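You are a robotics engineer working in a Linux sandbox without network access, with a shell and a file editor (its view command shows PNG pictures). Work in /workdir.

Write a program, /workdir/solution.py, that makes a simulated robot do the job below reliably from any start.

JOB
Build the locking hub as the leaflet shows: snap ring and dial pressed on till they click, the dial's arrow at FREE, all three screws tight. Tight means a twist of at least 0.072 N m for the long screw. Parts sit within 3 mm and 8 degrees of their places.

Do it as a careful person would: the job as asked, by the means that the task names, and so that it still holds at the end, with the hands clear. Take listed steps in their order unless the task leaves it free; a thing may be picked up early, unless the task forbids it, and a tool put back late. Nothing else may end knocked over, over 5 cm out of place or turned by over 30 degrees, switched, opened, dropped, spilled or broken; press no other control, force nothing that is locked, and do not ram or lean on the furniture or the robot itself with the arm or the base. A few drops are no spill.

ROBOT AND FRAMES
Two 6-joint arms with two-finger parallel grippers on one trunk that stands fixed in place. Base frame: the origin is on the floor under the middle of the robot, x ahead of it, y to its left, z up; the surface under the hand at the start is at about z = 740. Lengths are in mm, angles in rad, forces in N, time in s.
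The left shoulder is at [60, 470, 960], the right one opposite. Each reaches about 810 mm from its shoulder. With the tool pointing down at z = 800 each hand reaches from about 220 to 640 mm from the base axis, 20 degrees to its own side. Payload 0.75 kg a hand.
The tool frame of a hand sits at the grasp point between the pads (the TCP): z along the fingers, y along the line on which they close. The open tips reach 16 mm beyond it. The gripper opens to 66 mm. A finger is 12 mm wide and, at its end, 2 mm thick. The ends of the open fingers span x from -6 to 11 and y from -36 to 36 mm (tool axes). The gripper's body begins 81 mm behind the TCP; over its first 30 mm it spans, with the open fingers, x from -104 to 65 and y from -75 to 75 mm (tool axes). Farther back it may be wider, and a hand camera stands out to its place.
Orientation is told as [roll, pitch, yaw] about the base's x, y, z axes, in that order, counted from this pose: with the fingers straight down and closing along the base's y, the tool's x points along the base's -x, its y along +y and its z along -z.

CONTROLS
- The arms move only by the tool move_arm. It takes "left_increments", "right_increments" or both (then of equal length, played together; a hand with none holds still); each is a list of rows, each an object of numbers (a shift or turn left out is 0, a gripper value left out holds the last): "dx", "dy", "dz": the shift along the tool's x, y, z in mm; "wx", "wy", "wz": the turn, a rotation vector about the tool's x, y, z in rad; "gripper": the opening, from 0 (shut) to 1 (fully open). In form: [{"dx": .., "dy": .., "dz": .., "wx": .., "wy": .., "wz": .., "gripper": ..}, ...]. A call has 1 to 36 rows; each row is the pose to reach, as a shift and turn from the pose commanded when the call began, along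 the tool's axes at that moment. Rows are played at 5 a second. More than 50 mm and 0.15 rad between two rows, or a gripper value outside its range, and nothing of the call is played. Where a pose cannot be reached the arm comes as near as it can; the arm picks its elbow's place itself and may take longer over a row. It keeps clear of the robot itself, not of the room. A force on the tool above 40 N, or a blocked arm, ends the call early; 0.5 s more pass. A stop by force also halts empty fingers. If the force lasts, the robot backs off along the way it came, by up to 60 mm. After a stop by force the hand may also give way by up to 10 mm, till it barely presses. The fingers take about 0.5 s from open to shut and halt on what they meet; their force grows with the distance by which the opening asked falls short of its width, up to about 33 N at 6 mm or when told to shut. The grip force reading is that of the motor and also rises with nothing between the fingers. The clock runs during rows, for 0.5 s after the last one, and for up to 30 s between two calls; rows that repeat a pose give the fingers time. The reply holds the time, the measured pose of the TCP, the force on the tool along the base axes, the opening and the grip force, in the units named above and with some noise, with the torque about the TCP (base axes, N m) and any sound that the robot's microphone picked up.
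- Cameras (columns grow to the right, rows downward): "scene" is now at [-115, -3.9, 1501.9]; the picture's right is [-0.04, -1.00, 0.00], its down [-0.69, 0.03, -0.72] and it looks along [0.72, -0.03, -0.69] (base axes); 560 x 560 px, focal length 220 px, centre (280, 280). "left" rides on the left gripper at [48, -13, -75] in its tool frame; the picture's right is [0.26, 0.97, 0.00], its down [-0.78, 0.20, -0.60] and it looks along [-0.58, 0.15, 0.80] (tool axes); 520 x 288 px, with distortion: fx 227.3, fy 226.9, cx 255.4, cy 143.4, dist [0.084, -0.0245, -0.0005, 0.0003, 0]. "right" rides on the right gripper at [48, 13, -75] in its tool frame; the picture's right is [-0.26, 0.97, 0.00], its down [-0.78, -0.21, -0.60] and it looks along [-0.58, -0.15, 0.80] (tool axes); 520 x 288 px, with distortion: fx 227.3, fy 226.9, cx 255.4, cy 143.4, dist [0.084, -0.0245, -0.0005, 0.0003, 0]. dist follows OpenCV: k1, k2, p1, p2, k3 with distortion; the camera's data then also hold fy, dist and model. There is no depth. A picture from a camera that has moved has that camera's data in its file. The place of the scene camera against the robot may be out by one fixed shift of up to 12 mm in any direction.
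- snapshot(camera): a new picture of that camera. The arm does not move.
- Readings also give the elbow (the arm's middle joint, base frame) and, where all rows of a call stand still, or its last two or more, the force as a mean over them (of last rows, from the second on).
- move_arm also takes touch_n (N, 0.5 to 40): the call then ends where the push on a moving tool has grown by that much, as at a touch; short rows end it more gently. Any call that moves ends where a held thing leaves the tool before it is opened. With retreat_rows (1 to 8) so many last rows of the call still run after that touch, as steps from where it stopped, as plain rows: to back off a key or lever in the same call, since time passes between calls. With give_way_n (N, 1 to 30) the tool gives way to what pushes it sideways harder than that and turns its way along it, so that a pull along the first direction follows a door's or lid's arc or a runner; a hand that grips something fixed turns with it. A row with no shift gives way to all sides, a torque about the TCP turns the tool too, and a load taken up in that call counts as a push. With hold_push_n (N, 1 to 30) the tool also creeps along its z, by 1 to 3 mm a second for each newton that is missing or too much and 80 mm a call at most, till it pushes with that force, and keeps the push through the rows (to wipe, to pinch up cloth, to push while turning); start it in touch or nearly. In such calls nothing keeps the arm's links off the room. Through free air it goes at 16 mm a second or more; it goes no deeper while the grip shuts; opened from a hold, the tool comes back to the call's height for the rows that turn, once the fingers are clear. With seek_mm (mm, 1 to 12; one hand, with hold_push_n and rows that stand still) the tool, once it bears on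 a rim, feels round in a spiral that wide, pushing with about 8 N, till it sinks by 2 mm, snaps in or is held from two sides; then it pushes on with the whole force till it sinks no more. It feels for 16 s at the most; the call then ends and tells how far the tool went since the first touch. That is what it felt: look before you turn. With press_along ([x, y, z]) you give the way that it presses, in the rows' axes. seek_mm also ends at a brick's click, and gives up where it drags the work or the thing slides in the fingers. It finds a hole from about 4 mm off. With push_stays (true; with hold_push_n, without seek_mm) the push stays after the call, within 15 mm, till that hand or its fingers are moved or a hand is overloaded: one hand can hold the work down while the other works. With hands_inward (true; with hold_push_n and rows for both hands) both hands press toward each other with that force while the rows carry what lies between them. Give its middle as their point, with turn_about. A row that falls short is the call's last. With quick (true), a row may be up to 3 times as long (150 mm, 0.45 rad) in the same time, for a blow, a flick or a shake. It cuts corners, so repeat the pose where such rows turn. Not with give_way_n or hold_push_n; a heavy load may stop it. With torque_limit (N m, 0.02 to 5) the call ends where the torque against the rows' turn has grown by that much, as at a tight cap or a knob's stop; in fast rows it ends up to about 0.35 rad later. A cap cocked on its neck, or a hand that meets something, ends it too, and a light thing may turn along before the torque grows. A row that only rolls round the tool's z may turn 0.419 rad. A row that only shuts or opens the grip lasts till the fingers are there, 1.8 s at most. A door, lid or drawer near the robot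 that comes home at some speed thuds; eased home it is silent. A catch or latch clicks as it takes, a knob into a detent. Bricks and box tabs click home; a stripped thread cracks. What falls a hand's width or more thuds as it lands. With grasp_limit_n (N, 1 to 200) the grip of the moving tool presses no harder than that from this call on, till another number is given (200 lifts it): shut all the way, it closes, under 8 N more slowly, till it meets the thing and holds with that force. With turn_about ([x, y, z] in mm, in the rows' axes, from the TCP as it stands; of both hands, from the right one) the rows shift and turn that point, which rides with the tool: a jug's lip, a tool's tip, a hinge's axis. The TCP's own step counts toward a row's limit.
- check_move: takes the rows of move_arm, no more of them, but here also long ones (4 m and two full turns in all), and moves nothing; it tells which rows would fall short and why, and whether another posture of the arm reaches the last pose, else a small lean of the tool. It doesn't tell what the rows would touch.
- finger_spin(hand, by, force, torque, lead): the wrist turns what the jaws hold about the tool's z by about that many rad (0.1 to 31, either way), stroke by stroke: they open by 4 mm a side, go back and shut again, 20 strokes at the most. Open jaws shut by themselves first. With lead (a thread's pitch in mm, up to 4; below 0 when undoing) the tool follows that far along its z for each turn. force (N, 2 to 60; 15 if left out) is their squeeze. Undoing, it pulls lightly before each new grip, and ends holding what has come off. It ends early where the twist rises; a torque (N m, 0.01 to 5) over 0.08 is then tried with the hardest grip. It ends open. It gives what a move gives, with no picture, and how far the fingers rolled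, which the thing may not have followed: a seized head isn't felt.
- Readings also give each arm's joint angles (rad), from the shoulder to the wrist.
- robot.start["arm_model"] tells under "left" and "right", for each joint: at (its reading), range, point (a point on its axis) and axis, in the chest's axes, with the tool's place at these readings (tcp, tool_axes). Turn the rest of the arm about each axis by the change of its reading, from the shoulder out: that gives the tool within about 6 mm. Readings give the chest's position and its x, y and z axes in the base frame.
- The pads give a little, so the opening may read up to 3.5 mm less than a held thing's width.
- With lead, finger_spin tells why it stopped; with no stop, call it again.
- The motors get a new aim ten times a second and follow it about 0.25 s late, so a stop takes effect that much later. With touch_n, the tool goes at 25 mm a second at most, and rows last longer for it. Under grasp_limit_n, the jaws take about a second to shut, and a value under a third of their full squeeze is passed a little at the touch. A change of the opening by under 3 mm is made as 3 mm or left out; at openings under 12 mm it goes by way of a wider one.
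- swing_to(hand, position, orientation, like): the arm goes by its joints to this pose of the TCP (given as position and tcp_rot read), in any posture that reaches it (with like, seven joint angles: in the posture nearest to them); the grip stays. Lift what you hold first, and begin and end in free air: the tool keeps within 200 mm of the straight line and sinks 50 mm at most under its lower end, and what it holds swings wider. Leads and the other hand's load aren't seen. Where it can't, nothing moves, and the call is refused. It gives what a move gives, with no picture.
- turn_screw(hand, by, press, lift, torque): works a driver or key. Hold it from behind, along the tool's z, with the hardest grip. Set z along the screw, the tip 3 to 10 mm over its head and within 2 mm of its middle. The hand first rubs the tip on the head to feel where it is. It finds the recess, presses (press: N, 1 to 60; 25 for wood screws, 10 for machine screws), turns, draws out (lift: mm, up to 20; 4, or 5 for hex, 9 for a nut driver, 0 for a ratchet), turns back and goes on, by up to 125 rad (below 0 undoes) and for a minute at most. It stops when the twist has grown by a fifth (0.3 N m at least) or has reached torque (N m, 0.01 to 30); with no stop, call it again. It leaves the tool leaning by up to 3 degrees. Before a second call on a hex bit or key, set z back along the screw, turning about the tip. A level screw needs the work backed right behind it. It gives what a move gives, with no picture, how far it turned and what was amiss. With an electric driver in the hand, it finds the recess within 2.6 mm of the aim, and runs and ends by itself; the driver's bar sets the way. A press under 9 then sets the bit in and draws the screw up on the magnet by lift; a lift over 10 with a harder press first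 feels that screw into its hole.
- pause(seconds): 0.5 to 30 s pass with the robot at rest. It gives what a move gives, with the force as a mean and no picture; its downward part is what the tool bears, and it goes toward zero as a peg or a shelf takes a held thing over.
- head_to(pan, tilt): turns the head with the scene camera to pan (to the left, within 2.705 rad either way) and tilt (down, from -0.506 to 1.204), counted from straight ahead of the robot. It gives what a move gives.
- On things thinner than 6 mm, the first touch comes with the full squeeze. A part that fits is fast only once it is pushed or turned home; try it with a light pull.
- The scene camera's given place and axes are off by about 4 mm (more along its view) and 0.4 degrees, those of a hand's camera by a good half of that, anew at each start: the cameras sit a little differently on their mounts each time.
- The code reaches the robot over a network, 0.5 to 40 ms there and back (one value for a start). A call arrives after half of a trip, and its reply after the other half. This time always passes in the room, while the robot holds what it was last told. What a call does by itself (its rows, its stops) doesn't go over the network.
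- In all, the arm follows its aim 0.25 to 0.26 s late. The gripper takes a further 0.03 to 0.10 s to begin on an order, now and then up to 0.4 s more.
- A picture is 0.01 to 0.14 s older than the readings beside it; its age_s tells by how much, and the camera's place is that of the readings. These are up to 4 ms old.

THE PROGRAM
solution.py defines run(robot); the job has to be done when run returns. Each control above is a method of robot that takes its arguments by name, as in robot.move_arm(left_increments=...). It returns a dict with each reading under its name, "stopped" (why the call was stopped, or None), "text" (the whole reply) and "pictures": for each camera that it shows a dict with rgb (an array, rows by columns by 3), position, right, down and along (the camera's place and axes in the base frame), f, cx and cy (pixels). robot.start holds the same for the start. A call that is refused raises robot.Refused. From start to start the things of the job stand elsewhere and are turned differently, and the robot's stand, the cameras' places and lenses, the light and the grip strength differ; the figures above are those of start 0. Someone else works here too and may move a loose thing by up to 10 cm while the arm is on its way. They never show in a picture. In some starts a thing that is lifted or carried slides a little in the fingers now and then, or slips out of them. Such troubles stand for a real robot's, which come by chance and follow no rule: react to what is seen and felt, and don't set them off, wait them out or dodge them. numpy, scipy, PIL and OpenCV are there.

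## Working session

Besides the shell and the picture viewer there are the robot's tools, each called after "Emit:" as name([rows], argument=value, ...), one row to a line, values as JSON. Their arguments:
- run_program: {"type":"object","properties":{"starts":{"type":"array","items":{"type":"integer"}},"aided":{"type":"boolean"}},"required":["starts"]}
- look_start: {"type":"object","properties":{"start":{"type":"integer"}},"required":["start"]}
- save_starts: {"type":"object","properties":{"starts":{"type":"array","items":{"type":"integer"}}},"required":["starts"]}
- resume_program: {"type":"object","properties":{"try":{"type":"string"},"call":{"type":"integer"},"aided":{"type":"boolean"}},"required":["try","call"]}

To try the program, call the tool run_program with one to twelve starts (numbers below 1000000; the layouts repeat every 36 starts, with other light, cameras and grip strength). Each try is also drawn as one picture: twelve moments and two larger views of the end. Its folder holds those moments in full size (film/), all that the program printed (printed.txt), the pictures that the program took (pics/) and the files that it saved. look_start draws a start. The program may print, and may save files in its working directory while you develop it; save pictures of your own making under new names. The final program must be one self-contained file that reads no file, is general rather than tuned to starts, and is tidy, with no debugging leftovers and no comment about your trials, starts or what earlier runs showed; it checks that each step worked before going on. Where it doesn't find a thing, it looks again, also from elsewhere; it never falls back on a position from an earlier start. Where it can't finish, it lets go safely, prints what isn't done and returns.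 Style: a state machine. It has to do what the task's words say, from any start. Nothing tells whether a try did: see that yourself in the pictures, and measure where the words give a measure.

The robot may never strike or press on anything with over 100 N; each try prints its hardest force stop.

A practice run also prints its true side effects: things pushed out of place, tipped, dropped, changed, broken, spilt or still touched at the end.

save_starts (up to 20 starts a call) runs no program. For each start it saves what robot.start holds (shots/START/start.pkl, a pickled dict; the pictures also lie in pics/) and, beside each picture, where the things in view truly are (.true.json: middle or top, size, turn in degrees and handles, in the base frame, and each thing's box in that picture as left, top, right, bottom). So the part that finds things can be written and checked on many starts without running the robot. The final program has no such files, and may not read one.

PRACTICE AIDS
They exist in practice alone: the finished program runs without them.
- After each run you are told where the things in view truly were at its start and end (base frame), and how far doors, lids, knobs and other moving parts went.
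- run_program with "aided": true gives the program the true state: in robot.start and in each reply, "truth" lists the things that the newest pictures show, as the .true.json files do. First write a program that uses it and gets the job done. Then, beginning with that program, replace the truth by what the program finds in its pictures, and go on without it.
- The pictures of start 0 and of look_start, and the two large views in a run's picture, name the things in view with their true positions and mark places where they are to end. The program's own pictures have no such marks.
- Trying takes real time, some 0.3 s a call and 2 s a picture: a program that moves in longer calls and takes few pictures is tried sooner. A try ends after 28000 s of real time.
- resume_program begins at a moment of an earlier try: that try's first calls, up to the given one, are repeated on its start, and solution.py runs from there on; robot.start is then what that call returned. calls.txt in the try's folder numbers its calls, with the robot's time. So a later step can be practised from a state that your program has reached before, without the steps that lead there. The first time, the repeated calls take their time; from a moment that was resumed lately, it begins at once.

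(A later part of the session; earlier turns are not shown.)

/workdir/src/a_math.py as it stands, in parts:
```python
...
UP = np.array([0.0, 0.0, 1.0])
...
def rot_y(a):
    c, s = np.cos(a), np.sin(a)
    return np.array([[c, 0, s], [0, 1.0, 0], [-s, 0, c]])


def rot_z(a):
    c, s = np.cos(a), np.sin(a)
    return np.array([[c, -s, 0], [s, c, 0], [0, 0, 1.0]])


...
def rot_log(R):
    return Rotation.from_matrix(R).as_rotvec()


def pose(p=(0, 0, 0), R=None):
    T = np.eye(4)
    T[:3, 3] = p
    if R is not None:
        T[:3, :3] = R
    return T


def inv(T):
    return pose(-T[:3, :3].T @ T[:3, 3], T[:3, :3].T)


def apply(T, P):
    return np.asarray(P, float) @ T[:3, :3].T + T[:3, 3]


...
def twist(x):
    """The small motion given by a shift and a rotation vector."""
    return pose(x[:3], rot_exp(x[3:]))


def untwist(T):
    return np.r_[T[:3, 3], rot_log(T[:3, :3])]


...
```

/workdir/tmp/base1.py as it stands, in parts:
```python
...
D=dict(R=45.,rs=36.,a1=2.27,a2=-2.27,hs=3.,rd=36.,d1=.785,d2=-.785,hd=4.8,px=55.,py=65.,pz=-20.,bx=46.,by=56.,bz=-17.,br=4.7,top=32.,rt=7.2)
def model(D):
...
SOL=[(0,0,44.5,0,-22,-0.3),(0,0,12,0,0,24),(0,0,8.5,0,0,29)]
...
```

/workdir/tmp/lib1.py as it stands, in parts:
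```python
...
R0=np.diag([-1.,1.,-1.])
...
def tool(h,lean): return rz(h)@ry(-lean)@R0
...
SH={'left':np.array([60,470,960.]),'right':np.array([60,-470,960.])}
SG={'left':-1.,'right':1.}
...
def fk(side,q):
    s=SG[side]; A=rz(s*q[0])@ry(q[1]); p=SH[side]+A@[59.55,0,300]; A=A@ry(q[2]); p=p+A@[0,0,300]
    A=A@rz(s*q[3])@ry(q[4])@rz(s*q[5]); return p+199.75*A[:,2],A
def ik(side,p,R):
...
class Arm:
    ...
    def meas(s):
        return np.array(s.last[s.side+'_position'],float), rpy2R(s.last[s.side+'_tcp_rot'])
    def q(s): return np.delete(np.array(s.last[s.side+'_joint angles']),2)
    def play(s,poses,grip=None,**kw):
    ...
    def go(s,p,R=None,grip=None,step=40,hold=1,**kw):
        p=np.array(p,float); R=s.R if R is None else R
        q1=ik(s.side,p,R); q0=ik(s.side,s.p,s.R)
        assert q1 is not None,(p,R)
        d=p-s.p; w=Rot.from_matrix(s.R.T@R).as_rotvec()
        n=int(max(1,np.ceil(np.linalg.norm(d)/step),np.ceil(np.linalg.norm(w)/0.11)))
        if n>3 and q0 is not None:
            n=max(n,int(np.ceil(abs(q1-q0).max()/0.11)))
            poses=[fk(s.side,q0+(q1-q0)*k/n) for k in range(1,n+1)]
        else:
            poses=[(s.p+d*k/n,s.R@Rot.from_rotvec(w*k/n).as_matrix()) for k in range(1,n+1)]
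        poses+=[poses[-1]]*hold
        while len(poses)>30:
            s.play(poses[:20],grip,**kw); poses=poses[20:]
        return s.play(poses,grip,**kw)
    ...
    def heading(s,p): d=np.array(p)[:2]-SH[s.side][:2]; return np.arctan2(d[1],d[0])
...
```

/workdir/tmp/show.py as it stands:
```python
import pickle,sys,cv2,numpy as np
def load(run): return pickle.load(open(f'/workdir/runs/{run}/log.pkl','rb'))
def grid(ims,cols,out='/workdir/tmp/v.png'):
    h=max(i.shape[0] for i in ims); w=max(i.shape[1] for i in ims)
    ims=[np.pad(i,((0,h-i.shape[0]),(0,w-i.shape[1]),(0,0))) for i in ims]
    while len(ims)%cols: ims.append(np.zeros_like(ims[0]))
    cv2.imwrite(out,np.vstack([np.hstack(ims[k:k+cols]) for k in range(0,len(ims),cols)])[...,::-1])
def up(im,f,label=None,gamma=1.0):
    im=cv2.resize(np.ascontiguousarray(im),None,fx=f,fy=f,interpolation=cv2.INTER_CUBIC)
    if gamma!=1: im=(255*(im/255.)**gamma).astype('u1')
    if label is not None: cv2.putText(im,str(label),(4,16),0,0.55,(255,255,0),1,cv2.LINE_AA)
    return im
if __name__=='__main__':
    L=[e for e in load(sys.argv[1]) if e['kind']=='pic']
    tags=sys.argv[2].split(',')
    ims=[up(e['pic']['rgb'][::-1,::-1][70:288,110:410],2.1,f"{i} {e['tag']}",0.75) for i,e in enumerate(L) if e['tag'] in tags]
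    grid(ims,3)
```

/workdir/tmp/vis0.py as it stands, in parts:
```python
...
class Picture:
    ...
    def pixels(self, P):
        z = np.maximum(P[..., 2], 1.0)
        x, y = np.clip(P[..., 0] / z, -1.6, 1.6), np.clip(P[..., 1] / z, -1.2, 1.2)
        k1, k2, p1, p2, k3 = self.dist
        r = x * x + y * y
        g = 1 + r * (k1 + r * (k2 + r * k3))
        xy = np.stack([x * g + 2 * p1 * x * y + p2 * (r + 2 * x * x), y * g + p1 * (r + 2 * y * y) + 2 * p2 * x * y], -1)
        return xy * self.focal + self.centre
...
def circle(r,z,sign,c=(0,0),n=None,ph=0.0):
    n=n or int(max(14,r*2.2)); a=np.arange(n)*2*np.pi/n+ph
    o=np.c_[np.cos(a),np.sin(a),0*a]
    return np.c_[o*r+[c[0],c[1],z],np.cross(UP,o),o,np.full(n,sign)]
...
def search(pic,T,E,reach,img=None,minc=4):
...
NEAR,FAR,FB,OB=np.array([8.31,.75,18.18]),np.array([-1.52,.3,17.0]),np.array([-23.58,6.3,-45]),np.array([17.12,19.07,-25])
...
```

View /workdir/tmp/v.png

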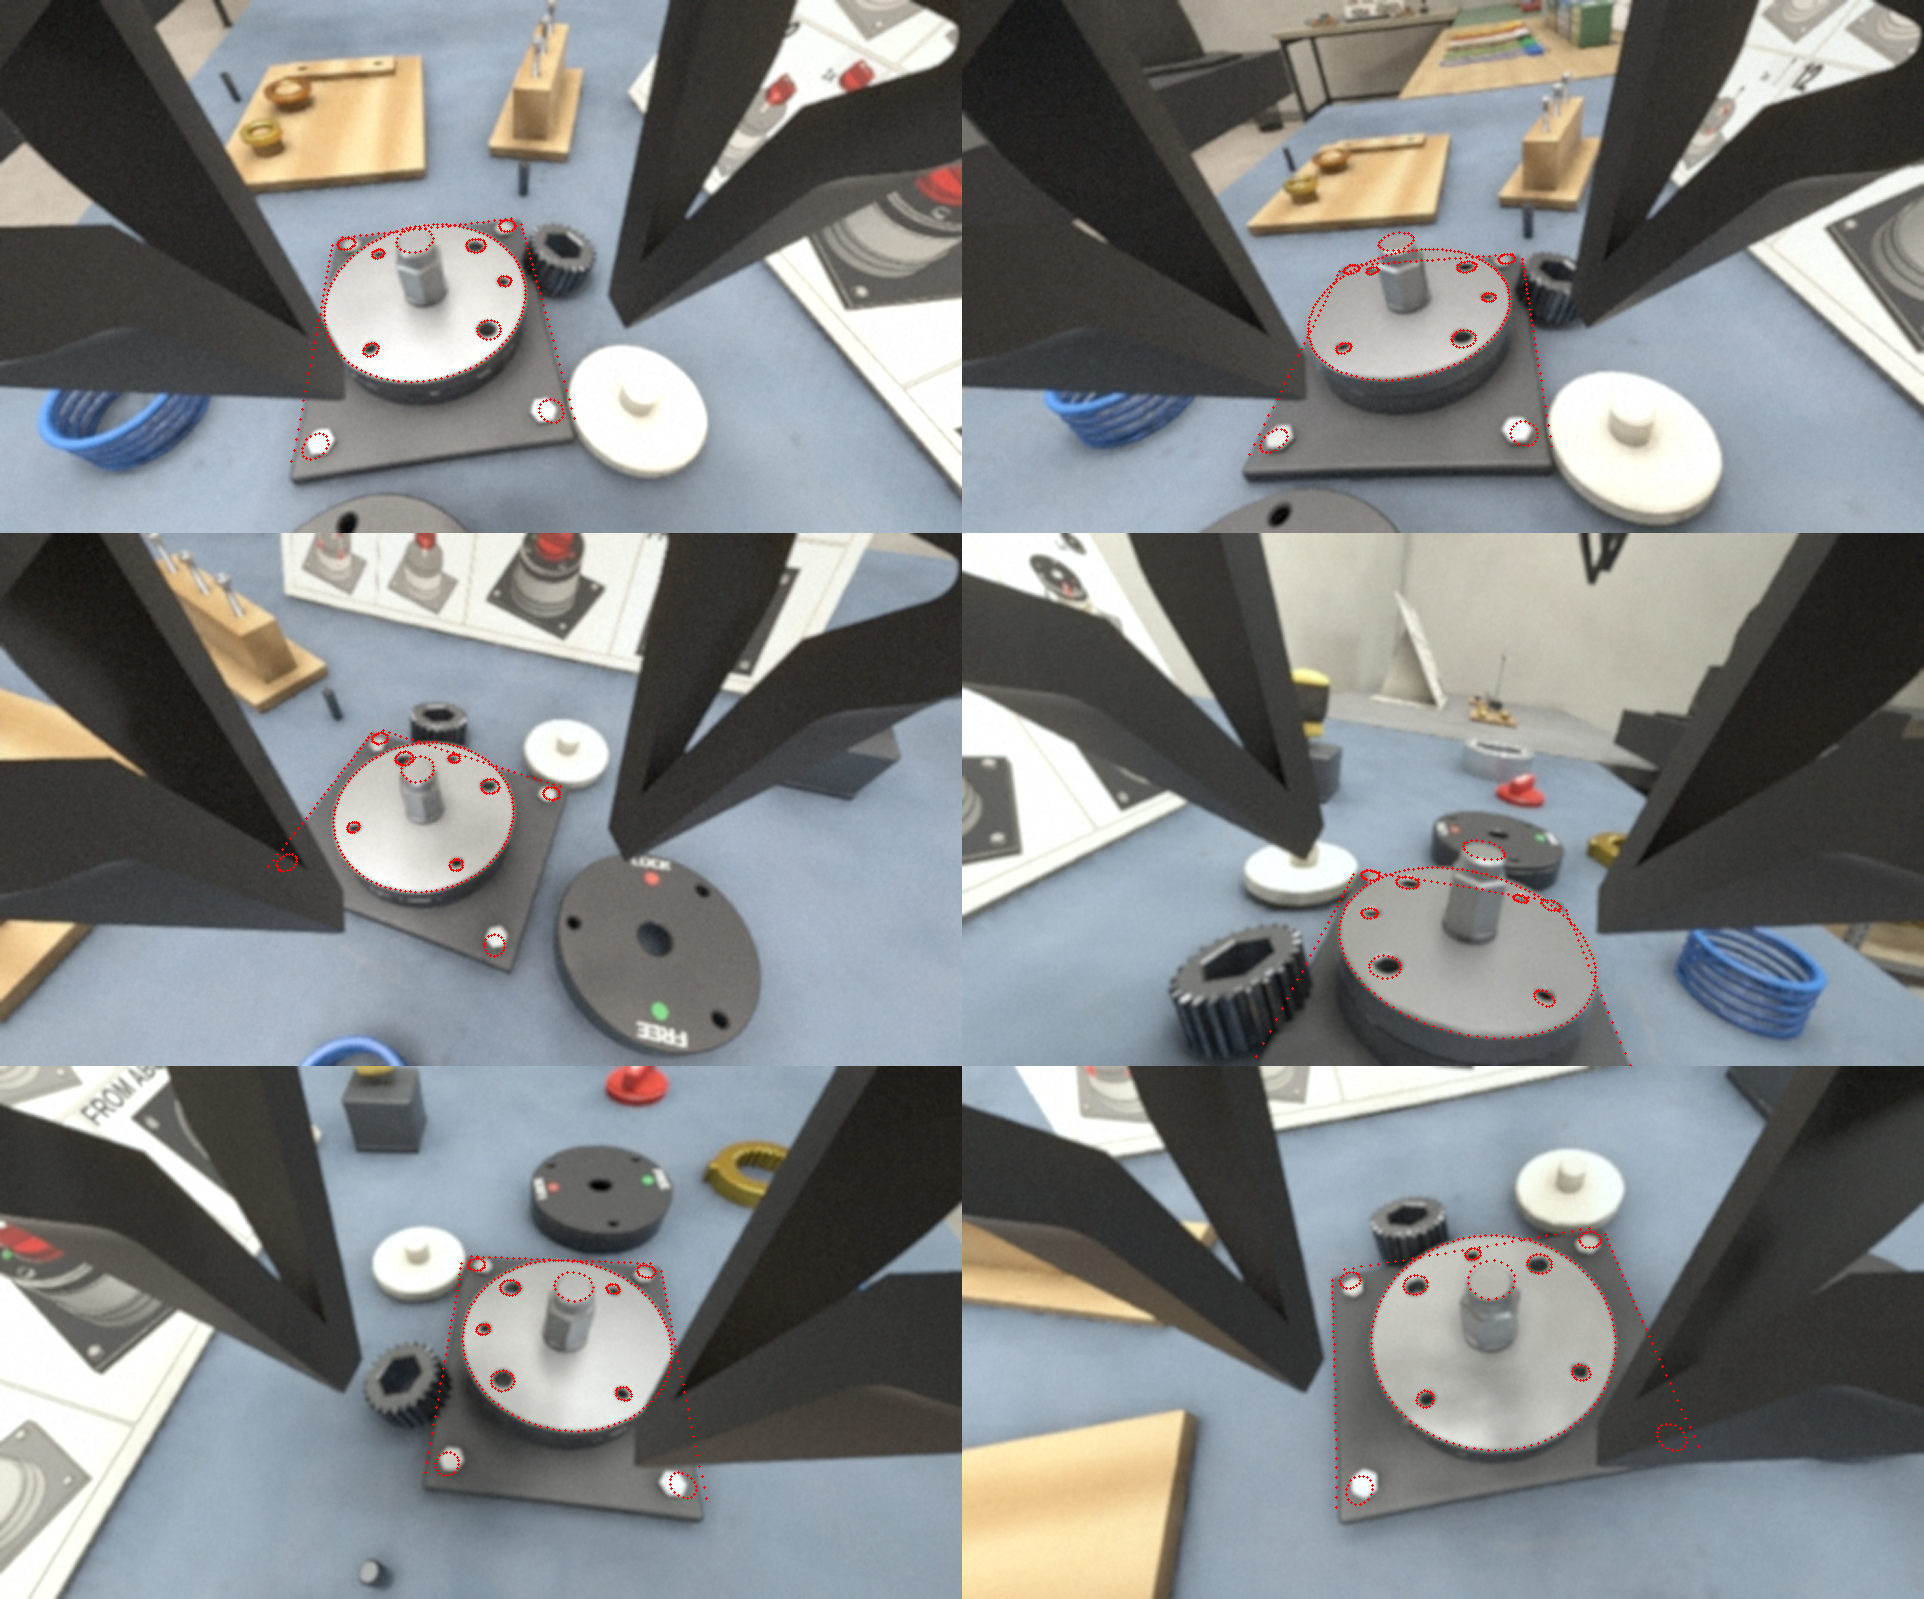

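```bash
cd /workdir; cat > tmp/ba.py <<'E'
def adjust(data,D,build,free,rounds=(4,3,2,2,2),img=None,lens=False,posesig=None,verbose=True):
    """data: dicts with pic,T. build(D,eye)->(E,keep). Schur-complement GN on dims."""
    for reach in rounds:
        obs=[]
        for d in data:
            eye=inv(d['T'])[:3,3]; E,keep=build(D,eye)
            uv,n,off,b,ok,ins=search(d['pic'],d['T'],E,reach,None if img is None else img(d['pic']))
            obs.append((eye,uv+n*off[:,None],n,ok&keep,np.minimum(b/15,1),ins&keep))
        for it in range(4):
            A=np.eye(len(free))*1e-3; g=np.zeros(len(free)); st=[]; allr=[]
            for d,(eye,tg,n,ok,wc,ins) in zip(data,obs):
                pic=d['pic']; T=d['T']
                f=lambda DD,TT: ((tg-pic.pixels(apply(TT,build(DD,eye)[0][:,:3])))*n).sum(1)[ok]
                r=f(D,T); P=build(D,eye)[0][:,:3]
                Jp=np.array([(r-((tg-pic.pixels(apply(T@twist(np.eye(6)[k]*1e-4),P)))*n).sum(1)[ok])/1e-4 for k in range(6)]).T
                Jd=np.array([(r-f({**D,k:D[k]+1e-4},T))/1e-4 for k in free]).T.reshape(len(r),len(free))
                w=wc[ok]/(1+(r/max(.5,reach*.25))**2)**2/.25
                W0=np.diag(1/np.array(posesig if posesig is not None else [50,50,50,.3,.3,.3])**2); x0=untwist(inv(d.get('T0',T))@T)
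                Hp=Jp.T@(Jp*w[:,None])+W0; B=Jp.T@(Jd*w[:,None]); gp=Jp.T@(w*r)-W0@x0
                A+=Jd.T@(Jd*w[:,None])-B.T@np.linalg.solve(Hp,B); g+=Jd.T@(w*r)-B.T@np.linalg.solve(Hp,gp); st.append((Hp,B,gp)); allr.append(r)
                d['score']=(abs(r)<0.8).sum()/max(1,ins.sum()); d['cov']=np.linalg.inv(Hp)
            x=np.linalg.solve(A,g)
            for k,v in zip(free,x): D[k]+=v
            for d,(Hp,B,gp) in zip(data,st): d['T']=d['T']@twist(np.linalg.solve(Hp,gp-B@x))
    if verbose: print({k:round(float(D[k]),3) for k in free},'med res',np.median(abs(np.concatenate(allr))).round(3),'score',np.mean([d['score'] for d in data]).round(2))
    return D
E
cat > tmp/base2.py <<'E'
exec(open('/workdir/tmp/base1.py').read().split("if __name__")[0]); exec(open('/workdir/tmp/ba.py').read())
data=pickle.load(open('tmp/base.pkl','rb'))
def build(DD,eye):
    E=model(DD); plate=abs(E[:,2]-DD['pz'])<1e-6
    return E,~(plate&(((eye-E[:,:3])*E[:,6:9]).sum(1)>0))&~hidden(E[:,:3],eye,SOL)
import functools
_h=hidden; cache={}
def hidden(P,eye,s):
    k=tuple(eye)
    if k not in cache: cache[k]=_h(P,eye,s)
    return cache[k]
free=[k for k in D if k!='R']
adjust(data,D,build,free,rounds=(5,4,3,2,2))
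for sel in (data[:34],data[34:68],data[68:]): adjust(sel,dict(D),build,free,rounds=(2,))
adjust(data,D,build,free,rounds=(2,))
pickle.dump((D,data),open('tmp/base2.pkl','wb'))
for d in data[:34]:
    W=d['C']@d['T']; print(d['e']['tag'],round(d['score'],2),W[:3,3].round(1),np.degrees(rot_log(W[:3,:3])).round(2),'sd',np.sqrt(np.diag(d['cov']))[[0,3]]*[1,57])
E
time python3 tmp/base2.py
```

```text
{'rs': 35.307, 'a1': 2.276, 'a2': -2.274, 'hs': 2.334, 'rd': 35.151, 'd1': 0.79, 'd2': -0.788, 'hd': 3.712, 'px': 54.769, 'py': 66.084, 'pz': -21.546, 'bx': 43.347, 'by': 54.601, 'bz': -16.861, 'br': 4.621, 'top': 30.765, 'rt': 6.627} med res 0.22 score 0.81
{'rs': 35.266, 'a1': 2.275, 'a2': -2.273, 'hs': 2.292, 'rd': 35.153, 'd1': 0.788, 'd2': -0.788, 'hd': 3.602, 'px': 54.623, 'py': 65.869, 'pz': -21.349, 'bx': 43.273, 'by': 54.472, 'bz': -16.756, 'br': 4.61, 'top': 30.834, 'rt': 6.57} med res 0.227 score 0.8
{'rs': 35.335, 'a1': 2.276, 'a2': -2.275, 'hs': 2.347, 'rd': 35.167, 'd1': 0.791, 'd2': -0.789, 'hd': 3.78, 'px': 54.762, 'py': 66.149, 'pz': -21.748, 'bx': 43.391, 'by': 54.677, 'bz': -17.072, 'br': 4.632, 'top': 30.686, 'rt': 6.551} med res 0.203 score 0.82
{'rs': 35.262, 'a1': 2.278, 'a2': -2.279, 'hs': 2.645, 'rd': 35.16, 'd1': 0.786, 'd2': -0.795, 'hd': 4.176, 'px': 55.056, 'py': 66.456, 'pz': -21.906, 'bx': 43.763, 'by': 55.13, 'bz': -17.263, 'br': 4.499, 'top': 30.991, 'rt': 6.619} med res 0.127 score 0.88
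{'rs': 35.308, 'a1': 2.276, 'a2': -2.274, 'hs': 2.337, 'rd': 35.16, 'd1': 0.79, 'd2': -0.788, 'hd': 3.717, 'px': 54.791, 'py': 66.102, 'pz': -21.586, 'bx': 43.351, 'by': 54.606, 'bz': -16.877, 'br': 4.621, 'top': 30.795, 'rt': 6.591} med res 0.219 score 0.8
base 0.7 [438.6  30.4 774.8] [-0.46 -2.15  1.98] sd [0.121 0.096]
base 0.88 [444.1  27.4 776.6] [-0.13 -0.8   2.34] sd [0.049 0.09 ]
base 0.81 [436.   34.3 773.8] [-0.7  -0.75  2.35] sd [0.106 0.086]
base 0.74 [447.9  25.9 773.7] [ 0.62 -1.15  1.82] sd [0.095 0.137]
base 0.88 [436.7  40.1 775.4] [-0.4  -0.58  2.65] sd [0.102 0.083]
base 0.77 [439.4  30.6 775.1] [-0.01 -0.77  2.51] sd [0.107 0.142]
back1 0.78 [438.9  30.5 775.1] [ 0.04 -0.74  2.48] sd [0.109 0.151]
back-1 0.84 [440.5  30.6 775.3] [-0.2  -0.7   2.57] sd [0.082 0.104]
base 0.85 [433.5  36.3 773.8] [-0.93 -0.84  2.5 ] sd [0.161 0.089]
base 0.71 [443.9  25.  774.2] [ 0.13 -1.19  2.07] sd [0.057 0.134]
base 0.86 [433.6  41.2 773.7] [-1.15 -0.6   2.37] sd [0.179 0.091]
base 0.74 [438.8  25.  773.6] [-0.5  -1.75  1.54] sd [0.131 0.139]
base 0.85 [439.7  31.9 775.2] [-0.55 -0.54  2.5 ] sd [0.061 0.082]
base 0.74 [445.9  26.  774. ] [ 0.04 -1.26  2.12] sd [0.055 0.116]
back1 0.69 [445.7  25.8 774.1] [ 0.24 -1.46  2.11] sd [0.058 0.122]
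back-1 0.73 [446.1  26.1 774.2] [ 0.08 -1.34  2.04] sd [0.057 0.111]
base 0.79 [437.7  39.8 774.3] [-1.26 -0.68  2.28] sd [0.103 0.075]
base 0.89 [439.6  28.5 777.7] [-0.07 -0.6   2.36] sd [0.061 0.104]
base 0.78 [440.2  26.5 773.6] [-0.22 -1.85  1.74] sd [0.072 0.126]
base 0.89 [438.8  37.9 776.6] [-0.06 -0.57  2.42] sd [0.071 0.095]
base 0.75 [445.9  27.3 773.1] [ 0.19 -1.45  1.93] sd [0.049 0.111]
base 0.68 [441.7  23.4 773. ] [ 0.11 -1.58  1.68] sd [0.07  0.137]
back1 0.72 [442.6  23.9 773.1] [ 0.05 -1.86  1.9 ] sd [0.067 0.131]
back-1 0.7 [442.7  23.7 773.5] [ 0.05 -1.65  1.73] sd [0.065 0.135]
base 0.9 [443.2  27.8 777.7] [-0.15 -0.51  2.34] sd [0.049 0.091]
base 0.93 [436.7  34.  779.3] [ 0.08 -0.5   2.45] sd [0.108 0.11 ]
base 0.88 [444.8  26.8 777.7] [ 0.07 -0.73  2.27] sd [0.052 0.102]
base 0.91 [436.8  36.7 778. ] [-0.08 -0.54  2.42] sd [0.103 0.097]
base 0.81 [435.9  33.7 774.8] [-0.55 -0.74  2.39] sd [0.167 0.109]
base 0.62 [436.5  30.6 774.2] [-0.46 -2.07  2.04] sd [0.167 0.102]
back1 0.69 [436.7  30.8 773.6] [-0.26 -2.18  1.88] sd [0.21  0.121]
back-1 0.72 [437.3  30.5 775. ] [-0.46 -2.09  2.05] sd [0.134 0.094]
base 0.73 [444.   26.5 774.5] [-0.03 -1.26  2.  ] sd [0.053 0.11 ]
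base 0.91 [437.8  35.2 775.7] [-0.37 -0.59  2.36] sd [0.084 0.09 ]
real	0m41.777s
user	0m41.305s
sys	0m0.644s
```

```bash
cd /workdir; cat > tmp/kin1.py <<'E'
import sys; sys.path.insert(0,'/workdir/tmp')
from show import *
exec(open('/workdir/tmp/vis0.py').read())
import lib1
from scipy.optimize import least_squares
np.set_printoptions(precision=2,suppress=True,linewidth=190)
D,data=pickle.load(open('tmp/base2.pkl','rb'))
def frames(side,q):
    s=lib1.SG[side]; A=rot_z(s*q[0]); o=lib1.SH[side]; F=[(o,UP*s),(o,A[:,1])]
    A=A@rot_y(q[1]); e=o+A@[59.55,0,300]; F.append((e,A[:,1])); A=A@rot_y(q[2]); w=e+A@[0,0,300]; F.append((w,s*A[:,2]))
    A=A@rot_z(s*q[3]); F.append((w,A[:,1])); A=A@rot_y(q[4]); F.append((w,s*A[:,2])); A=A@rot_z(s*q[5])
    return F,pose(w+199.75*A[:,2],A),(o,e,w)
def grav(side,q):
    F,T,(o,e,w)=frames(side,q); ms=[(0.8,(o+e)/2+(e-o)*.2,1),(0.75,e+(w-e)*.5,2),(0.8,w+T[:3,2]*100,5)]
    return np.array([sum(np.cross(c-p,[0,0,-9.81*m])@a for m,c,k in ms if j<=k)/1000 for j,(p,a) in enumerate(F)])
if __name__=='__main__':
  Lg=load('008_start8'); 
  prev={}
  k=0
  for e in Lg:
    if e['kind']=='move': prev[e['side']]=e
    if e['kind']=='pic' and e['tag'].startswith('ba'):
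        data[k]['qc']=prev[e['side']]['qc']; k+=1
  for sel in (data[:34],data[34:68]):
    side=sel[0]['e']['side']
    for d in sel: d['q']=lib1.ik(side,*d['e']['meas']); d['g']=grav(side,d['q']); d['s']=np.sign(d['qc']-d['q'])
    for name,mask in (('offs',(1,0,0,0)),('offs+grav',(1,1,0,0)),('+back',(1,1,1,0)),('+mount',(1,1,1,1))):
        def res(x,raw=False):
            r=[]
            for d in sel:
                dq=x[:6]*.01+mask[1]*x[6:12]*.01*d['g']+mask[2]*x[12:18]*.01*d['s']
                Tm=d['T'].copy(); Tm[:3,3]*=1+x[27]*.01
                W=frames(side,d['q']+dq)[1]@d['M']@twist(mask[3]*x[18:24]*[1,1,1,.01,.01,.01])@Tm
                r.append(untwist(inv(pose([x[24],x[25],x[28]],rot_z(x[26]*.01)))@W)*[1,1,1,57,57,57])
            r=np.array(r)
            if raw: return r
            return np.r_[(r/[.4,.4,.4,.15,.15,.15]).ravel(),x[:6]/3,x[6:12]/3,x[12:18]/1,x[18:21]/2,x[21:24]/.5,x[26]/1,(x[28]-770)/10]
        x0=np.zeros(29); x0[24:26]=450,30; x0[28]=770
        o=least_squares(res,x0,loss='soft_l1'); x=o.x
        print(side,name,'rms',res(x,True).std(0),'\n  off(crad)',x[:6],'comp',x[6:12],'back',x[12:18],'\n  mount',x[18:24],'base',x[24:])
    print('cmd-q (crad)'); Q=np.array([np.r_[(d['qc']-d['q'])*100,d['g']] for d in sel]); print(Q[:14])
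E
time python3 tmp/kin1.py
```

```text
right offs rms [0.4  0.24 0.29 0.17 0.25 0.15] 
  off(crad) [ 0.15  0.02 -0.11  0.46  0.81  4.21] comp [-0. -0. -0. -0. -0. -0.] back [-0. -0. -0.  0.  0. -0.] 
  mount [-0.  0. -0. -0.  0.  0.] base [442.54  35.76  -0.02   5.9  768.01]
right offs+grav rms [0.38 0.25 0.33 0.13 0.22 0.13] 
  off(crad) [ 0.18 -0.19  0.96  0.46  0.79  4.25] comp [-0.    0.07 -0.45  0.47  0.75 -0.  ] back [-0.  0.  0.  0. -0. -0.] 
  mount [-0.  0. -0.  0.  0. -0.] base [442.87  36.49  -0.02   6.17 766.79]
right +back rms [0.36 0.24 0.29 0.13 0.21 0.13] 
  off(crad) [ 0.18 -0.09  0.64  0.45  0.76  4.26] comp [ 0.    0.06 -0.34  0.5   0.91 -0.  ] back [ 0.01 -0.02 -0.01  0.01  0.02  0.06] 
  mount [-0.  0. -0. -0.  0.  0.] base [442.91  36.48  -0.02   6.21 766.6 ]
right +mount rms [0.31 0.15 0.28 0.14 0.21 0.13] 
  off(crad) [ 0.18  0.33 -0.2   0.47  0.6   4.24] comp [-0.    0.01 -0.07  0.94  1.32  0.  ] back [ 0.01 -0.03 -0.01  0.04  0.02  0.06] 
  mount [ 0.34 -0.02  1.1  -0.03  0.09  0.14] base [442.79  36.76  -0.02   5.78 766.  ]
cmd-q (crad)
[[ 0.25  0.86  1.   -1.   -1.11  0.8   0.    7.54  3.22 -0.    0.48  0.  ]
 [-0.13 -0.14  0.98 -0.01 -0.72 -0.79  0.    9.32  3.49 -0.07  0.05 -0.  ]
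 [ 0.1  -2.28  1.01 -0.31 -0.51  0.52  0.    8.12  3.26  0.17  0.23 -0.  ]
 [-0.22  0.02  0.61  0.13 -0.31 -1.31  0.    9.56  3.48 -0.32  0.02  0.  ]
 [ 0.06 -3.31  2.06 -0.05 -1.29  0.45  0.    9.36  3.48  0.23  0.05  0.  ]
 [ 0.11 -2.95  1.54 -0.31 -0.97  0.34  0.    8.92  3.4  -0.01  0.11 -0.  ]
 [ 0.32 -2.43 -0.82 -0.53 -0.35 -0.22  0.    8.87  3.37 -0.02  0.1   0.  ]
 [ 0.13  0.34  1.13 -0.12  0.19  0.83  0.    8.87  3.46 -0.01  0.14 -0.  ]
 [ 0.26 -2.1   0.62 -0.67 -0.2   1.43  0.    8.06  3.19  0.26  0.12 -0.  ]
 [-0.03  0.37  0.19 -0.   -0.62 -0.57  0.    8.5   3.34 -0.24  0.09  0.  ]
 [ 0.07  0.56 -0.52  0.19  0.1   0.19  0.    8.91  3.32  0.39 -0.03 -0.  ]
 [-0.2  -1.86  0.72  0.44 -0.73 -0.56  0.    7.29  3.05 -0.15  0.22 -0.  ]
 [ 0.35  0.86 -0.96 -0.33  0.53  0.44  0.    8.68  3.46  0.04  0.22 -0.  ]
 [-0.01  0.64 -0.64  0.    0.29 -0.22  0.    9.09  3.44 -0.25  0.07 -0.  ]]
left offs rms [0.39 0.47 0.47 0.28 0.3  0.16] 
  off(crad) [ 0.74 -0.1  -0.38 -2.    1.1   0.87] comp [ 0. -0.  0.  0.  0.  0.] back [-0.  0.  0. -0.  0.  0.] 
  mount [ 0. -0. -0. -0. -0.  0.] base [443.91  35.7    0.08   6.22 768.97]
left offs+grav rms [0.33 0.39 0.54 0.24 0.25 0.15] 
  off(crad) [ 0.67  1.17 -0.18 -2.01  1.07  0.78] comp [ 0.   -0.05 -0.29  0.94  0.73 -0.  ] back [ 0. -0.  0.  0. -0.  0.] 
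  mount [ 0.  0.  0.  0. -0.  0.] base [445.09  34.95   0.07   6.66 765.94]
left +back rms [0.32 0.38 0.54 0.24 0.25 0.15] 
  off(crad) [ 0.69  1.1  -0.11 -2.01  1.07  0.81] comp [ 0.   -0.05 -0.3   0.93  0.77 -0.  ] back [ 0.02  0.01  0.01 -0.01 -0.03  0.01] 
  mount [ 0.  0.  0.  0. -0. -0.] base [444.97  34.9    0.08   6.68 766.04]
left +mount rms [0.28 0.33 0.48 0.22 0.26 0.15] 
  off(crad) [ 0.79  1.38  0.03 -2.08  1.04  0.94] comp [-0.   -0.07 -0.35  1.32  1.25 -0.  ] back [0.02 0.02 0.03 0.01 0.01 0.01] 
  mount [-0.11 -0.44  2.03  0.03 -0.13 -0.12] base [444.67  34.43   0.09   5.93 764.66]
cmd-q (crad)
[[ 0.42  0.14 -0.05  0.14 -0.62  0.47  0.    7.96  3.28  0.18  0.1   0.  ]
 [ 0.09 -0.16  0.2   0.76 -0.23 -0.22  0.    9.43  3.42 -0.02 -0.03 -0.  ]
 [ 0.34 -2.57  1.18  0.32 -0.81 -0.14  0.    7.78  3.19  0.02  0.22 -0.  ]
 [-0.3   0.78 -0.92  0.88  0.72 -0.91  0.    8.02  3.12 -0.37 -0.03  0.  ]
 [ 0.36 -1.73  0.97  1.22 -0.2  -0.68  0.    5.81  2.61 -0.07  0.03  0.  ]
 [ 0.39  0.35 -0.3   0.31 -0.11 -0.21  0.    8.41  3.23  0.02 -0.02 -0.  ]
 [ 0.43 -2.78 -0.07 -0.18 -0.87 -0.52  0.    8.45  3.17  0.01 -0.05  0.  ]
 [-0.   -0.52  1.94  0.34 -1.32  0.32  0.    8.45  3.25  0.02 -0.02  0.  ]
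 [ 0.39 -0.47  1.04  0.21 -1.39  0.21  0.    8.64  3.31  0.02  0.02  0.  ]
 [-0.25  0.21 -0.14  0.66 -0.25 -0.84  0.    8.92  3.29 -0.43 -0.07 -0.  ]
 [ 0.06 -2.75  0.97  0.08 -0.04  0.43  0.    8.55  3.24 -0.23  0.01 -0.  ]
 [ 0.24 -2.45  0.63  0.62 -0.18 -0.05  0.    8.53  3.23  0.26 -0.   -0.  ]
 [ 0.51  0.17 -0.64  0.37  0.06  0.66  0.    8.8   3.37  0.26 -0.01  0.  ]
 [ 0.1  -3.1   1.6   0.3  -0.76 -0.3   0.    8.72  3.31  0.02 -0.03 -0.  ]]
real	0m19.971s
user	0m20.002s
sys	0m0.156s
```

```bash
cd /workdir
cat > tmp/e6.py <<'E'
def run(robot):
    a=Arm(robot,'right'); b=Arm(robot,'left')
    a.go([300,-350,1000],R0); b.go([330,400,1000],R0)
    out={}
    for arm in (a,b):
        p=np.array([470,0,900.]); h=arm.heading(p); R=tool(h,0.4)
        arm.go(p,R); q0=ik(arm.side,p,R); rec=[]
        def rd(): return ik(arm.side,*arm.meas())
        def put(qs,**kw):
            r=arm.play([fk(arm.side,q) for q in qs],**kw); rec.append(np.r_[qs[-1]-q0,rd()-q0,r[arm.side+'_wrist_force'],r['t']])
        d=0
        for st,n in ((0.004,12),(-0.004,24),(0.004,18),(0,3),(0.001,8),(-0.02,4),(0.02,4),(0,3)):
            for k in range(n): d+=st; put([q0+d])
        band=np.array([.004,.02,.015,.012,.01,.014])
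        for rep in range(8):
            d=[0.01,-0.01,0,0.003][rep%4]
            put([q0+d+band*2.0*(0.8**k)*(-1)**(k+rep//4) for k in range(12)]+[q0+d])
        for rep in range(8):
            d=[0.01,-0.01,0,0.003][rep%4]
            put([q0+d+band*1.6*(0.85**k)*(-1)**(k//2+rep//4) for k in range(20)]+[q0+d])
        out[arm.side]=np.array(rec)
        arm.go([330,-400*SG[arm.side],1000],R0)
    pickle.dump(out,open('fric.pkl','wb'))
E
sed -i 's/n=max(n,int(np.ceil(abs(q1-q0).max()\/0.11)))/n=max(n,int(np.ceil(abs(q1-q0).max()\/0.06)))/' tmp/lib1.py; cat tmp/lib1.py tmp/e6.py > solution.py; python3 -c "import matplotlib; print(matplotlib.__version__)"
```

```text
Traceback (most recent call last):
  File "<string>", line 1, in <module>
    import matplotlib; print(matplotlib.__version__)
    ^^^^^^^^^^^^^^^^^
ModuleNotFoundError: No module named 'matplotlib'
```

Emit:
run_program(starts=[8,12])

```text
start 8: the program crashed; ended at 66 s after 80 calls; force stops 0; side effects: none; picture: runs/009_start8/film.png
truly, at the start (base frame, mm): bronze thrust washer middle [334.0, 277.0, 766.0], turned -90.0 degrees; drive gear middle [517.0, 61.0, 755.0], turned -114.0 degrees; return spring middle [317.0, 7.0, 753.0], turned 43.0 degrees; hub body middle [405.0, -356.0, 757.0], turned 6.0 degrees; clutch ring middle [314.0, -126.0, 747.0], turned 176.0 degrees; nylon cam middle [530.0, -25.0, 753.0], turned -77.0 degrees; hub cover middle [422.0, -93.0, 750.0], turned 10.0 degrees; snap ring middle [329.0, 207.0, 767.0], turned -90.0 degrees; long screw middle [557.0, 281.0, 784.0], turned -109.0 degrees; long screw middle [544.0, 244.0, 784.0], turned -109.0 degrees; long screw middle [531.0, 206.0, 784.0], turned -109.0 degrees; hub dial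 middle [385.0, -251.0, 752.0], turned -118.0 degrees; stubby screwdriver middle [584.0, -175.0, 794.0], turned -93.0 degrees; screwdriver holder middle [583.0, -171.0, 760.0], turned -87.0 degrees; gear board middle [369.0, 266.0, 753.0], turned -90.0 degrees; long screw holder middle [544.0, 244.0, 766.0], turned -109.0 degrees
truly, at the end (base frame, mm): dowel pin middle [511.0, 138.0, 753.0], turned 159.0 degrees; bronze thrust washer middle [334.0, 277.0, 766.0], turned -90.0 degrees; drive gear middle [517.0, 61.0, 755.0], turned -114.0 degrees; return spring middle [317.0, 7.0, 753.0], turned 43.0 degrees; hub body middle [405.0, -356.0, 757.0], turned 6.0 degrees; clutch ring middle [314.0, -126.0, 747.0], turned 176.0 degrees; nylon cam middle [530.0, -25.0, 753.0], turned -77.0 degrees; hub cover middle [422.0, -93.0, 750.0], turned 10.0 degrees; snap ring middle [329.0, 207.0, 767.0], turned -90.0 degrees; long screw middle [557.0, 281.0, 784.0], turned -109.0 degrees; long screw middle [544.0, 244.0, 784.0], turned -109.0 degrees; long screw middle [531.0, 206.0, 784.0], turned -109.0 degrees; hub dial middle [385.0, -251.0, 752.0], turned -118.0 degrees; stubby screwdriver middle [584.0, -175.0, 794.0], turned -93.0 degrees; screwdriver holder middle [583.0, -171.0, 760.0], turned -87.0 degrees; long screw holder middle [544.0, 244.0, 766.0], turned -109.0 degrees
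Traceback (most recent call last):
  File "solution.py", line 86, in run
    put([q0+d+band*2.0*(0.8**k)*(-1)**(k+rep//4) for k in range(12)]+[q0+d])
    ~~~^^^^^^^^^^^^^^^^^^^^^^^^^^^^^^^^^^^^^^^^^^^^^^^^^^^^^^^^^^^^^^^^^^^^^
  File "solution.py", line 79, in put
    r=arm.play([fk(arm.side,q) for q in qs],**kw); rec.append(np.r_[qs[-1]-q0,rd()-q0,r[arm.side+'_wrist_force'],r['t']])
  File "solution.py", line 41, in play
    s.last=s.r.move_arm(**{s.side+'_increments':rows},**kw)
           ~~~~~~~~~~~~^^^^^^^^^^^^^^^^^^^^^^^^^^^^^^^^^^^^
Refused: row 2 steps farther than a row can; nothing moved

start 12: the program crashed; ended at 67 s after 80 calls; force stops 0; side effects: none; picture: runs/009_start12/film.png
truly, at the start (base frame, mm): dowel pin middle [606.0, 134.0, 753.0], turned 151.0 degrees; dowel pin middle [474.0, 257.0, 753.0], turned -101.0 degrees; bronze thrust washer middle [302.0, 151.0, 766.0], turned -67.0 degrees; drive gear middle [433.0, 78.0, 758.0], turned 132.0 degrees; return spring middle [561.0, 0.0, 753.0], turned 172.0 degrees; hub body middle [446.0, -413.0, 757.0], turned -24.0 degrees; clutch ring middle [315.0, -227.0, 747.0], turned 52.0 degrees; nylon cam middle [340.0, -537.0, 753.0], turned -172.0 degrees; hub cover middle [583.0, -175.0, 750.0], turned 58.0 degrees; snap ring middle [324.0, 85.0, 767.0], turned -67.0 degrees; long screw middle [543.0, 183.0, 784.0], turned -105.0 degrees; long screw middle [533.0, 145.0, 784.0], turned -105.0 degrees; long screw middle [523.0, 106.0, 784.0], turned -105.0 degrees; hub dial middle [426.0, -176.0, 752.0], turned -157.0 degrees; gear board middle [338.0, 156.0, 753.0], turned -67.0 degrees; stubby screwdriver middle [531.0, -299.0, 794.0], turned -97.0 degrees
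truly, at the end (base frame, mm): dowel pin middle [606.0, 134.0, 753.0], turned 151.0 degrees; dowel pin middle [474.0, 257.0, 753.0], turned -101.0 degrees; bronze thrust washer middle [302.0, 151.0, 766.0], turned -67.0 degrees; drive gear middle [433.0, 78.0, 758.0], turned 132.0 degrees; return spring middle [561.0, 0.0, 753.0], turned 172.0 degrees; hub body middle [446.0, -413.0, 757.0], turned -24.0 degrees; clutch ring middle [315.0, -227.0, 747.0], turned 52.0 degrees; nylon cam middle [340.0, -537.0, 753.0], turned -172.0 degrees; hub cover middle [583.0, -175.0, 750.0], turned 58.0 degrees; snap ring middle [324.0, 85.0, 767.0], turned -67.0 degrees; long screw middle [543.0, 183.0, 784.0], turned -105.0 degrees; long screw middle [533.0, 145.0, 784.0], turned -105.0 degrees; long screw middle [523.0, 106.0, 784.0], turned -105.0 degrees; hub dial middle [426.0, -176.0, 752.0], turned -157.0 degrees; long screw holder middle [533.0, 145.0, 766.0], turned -105.0 degrees; gear board middle [338.0, 156.0, 753.0], turned -67.0 degrees
Traceback (most recent call last):
  File "solution.py", line 86, in run
    put([q0+d+band*2.0*(0.8**k)*(-1)**(k+rep//4) for k in range(12)]+[q0+d])
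    ~~~^^^^^^^^^^^^^^^^^^^^^^^^^^^^^^^^^^^^^^^^^^^^^^^^^^^^^^^^^^^^^^^^^^^^^
  File "solution.py", line 79, in put
    r=arm.play([fk(arm.side,q) for q in qs],**kw); rec.append(np.r_[qs[-1]-q0,rd()-q0,r[arm.side+'_wrist_force'],r['t']])
  File "solution.py", line 41, in play
    s.last=s.r.move_arm(**{s.side+'_increments':rows},**kw)
           ~~~~~~~~~~~~^^^^^^^^^^^^^^^^^^^^^^^^^^^^^^^^^^^^
Refused: row 2 steps farther than a row can; nothing moved
```

```bash
cd /workdir; sed -i 's/band=np.array(\[.004,.02,.015,.012,.01,.014\])/band=np.array([.004,.02,-.015,.012,-.01,.014])/; s/band\*2.0/band*1.8/' tmp/e6.py; sed -i 's/        out\[arm.side\]=np.array(rec)/        out[arm.side]=np.array(rec); pickle.dump(out,open("fric.pkl","wb"))/' tmp/e6.py; cat tmp/lib1.py tmp/e6.py > solution.py
cat > tmp/plot.py <<'E'
import cv2,numpy as np
COL=[(255,0,0),(0,0,255),(0,150,0),(200,120,0),(150,0,150),(0,150,150)]
def plot(series,w=900,h=300,title='',xs=None):
    im=np.full((h,w,3),255,np.uint8); lo=min(np.nanmin(s) for s in series); hi=max(np.nanmax(s) for s in series)+1e-9
    Y=lambda v:(h-15-(np.array(v)-lo)/(hi-lo)*(h-35))
    if lo<0<hi: cv2.line(im,(0,int(Y(0))),(w,int(Y(0))),(200,200,200),1)
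    for s,c in zip(series,COL):
        x=np.linspace(45,w-5,len(s)) if xs is None else 45+(np.array(xs)-min(xs))/(max(xs)-min(xs))*(w-50)
        P=np.c_[x,Y(s)].astype(np.int32); cv2.polylines(im,[P],False,c,1,cv2.LINE_AA)
        for p in P: cv2.circle(im,tuple(map(int,p)),2,c,-1)
    for v in (lo,(lo+hi)/2,hi): cv2.putText(im,'%.3g'%v,(2,int(Y(v))+4),0,.4,(0,0,0),1)
    cv2.putText(im,title,(60,14),0,.5,(0,0,0),1); return im
E
```

```text
(no output)
```

Emit:
run_program(starts=[8], aided=true)

```text
start 8: the program ran to its end; ended at 260 s after 190 calls; force stops 0; side effects: none; picture: runs/010_start8/film.png
truly, at the start (base frame, mm): bronze thrust washer middle [334.0, 277.0, 766.0], turned -90.0 degrees; drive gear middle [517.0, 61.0, 755.0], turned -114.0 degrees; return spring middle [317.0, 7.0, 753.0], turned 43.0 degrees; hub body middle [405.0, -356.0, 757.0], turned 6.0 degrees; clutch ring middle [314.0, -126.0, 747.0], turned 176.0 degrees; nylon cam middle [530.0, -25.0, 753.0], turned -77.0 degrees; hub cover middle [422.0, -93.0, 750.0], turned 10.0 degrees; snap ring middle [329.0, 207.0, 767.0], turned -90.0 degrees; long screw middle [557.0, 281.0, 784.0], turned -109.0 degrees; long screw middle [544.0, 244.0, 784.0], turned -109.0 degrees; long screw middle [531.0, 206.0, 784.0], turned -109.0 degrees; hub dial middle [385.0, -251.0, 752.0], turned -118.0 degrees; stubby screwdriver middle [584.0, -175.0, 794.0], turned -93.0 degrees; screwdriver holder middle [583.0, -171.0, 760.0], turned -87.0 degrees; gear board middle [369.0, 266.0, 753.0], turned -90.0 degrees; long screw holder middle [544.0, 244.0, 766.0], turned -109.0 degrees
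truly, at the end (base frame, mm): bronze thrust washer middle [334.0, 277.0, 766.0], turned -90.0 degrees; drive gear middle [517.0, 61.0, 755.0], turned -114.0 degrees; return spring middle [317.0, 7.0, 753.0], turned 43.0 degrees; hub body middle [405.0, -356.0, 757.0], turned 6.0 degrees; clutch ring middle [314.0, -126.0, 747.0], turned 176.0 degrees; nylon cam middle [530.0, -25.0, 753.0], turned -77.0 degrees; hub cover middle [422.0, -93.0, 750.0], turned 10.0 degrees; snap ring middle [329.0, 207.0, 767.0], turned -90.0 degrees; long screw middle [557.0, 281.0, 784.0], turned -109.0 degrees; long screw middle [544.0, 244.0, 784.0], turned -109.0 degrees; long screw middle [531.0, 206.0, 784.0], turned -109.0 degrees; hub dial middle [385.0, -251.0, 752.0], turned -118.0 degrees; gear board middle [369.0, 266.0, 753.0], turned -90.0 degrees; long screw holder middle [544.0, 244.0, 766.0], turned -109.0 degrees; stubby screwdriver middle [584.0, -175.0, 794.0], turned -93.0 degrees; screwdriver holder middle [583.0, -171.0, 760.0], turned -87.0 degrees
```

```bash
cd /workdir; python3 - <<'E'
import sys; sys.path.insert(0,'tmp')
from show import *; from plot import plot
import glob
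o=pickle.load(open(sorted(glob.glob('runs/*/fric.pkl'))[-1],'rb'))
grid([plot([o[s][:,j],o[s][:,6+j]],h=260,title=f'{s} q{j}') for j in range(6) for s in o],2)
E
```

```text
(no output)
```

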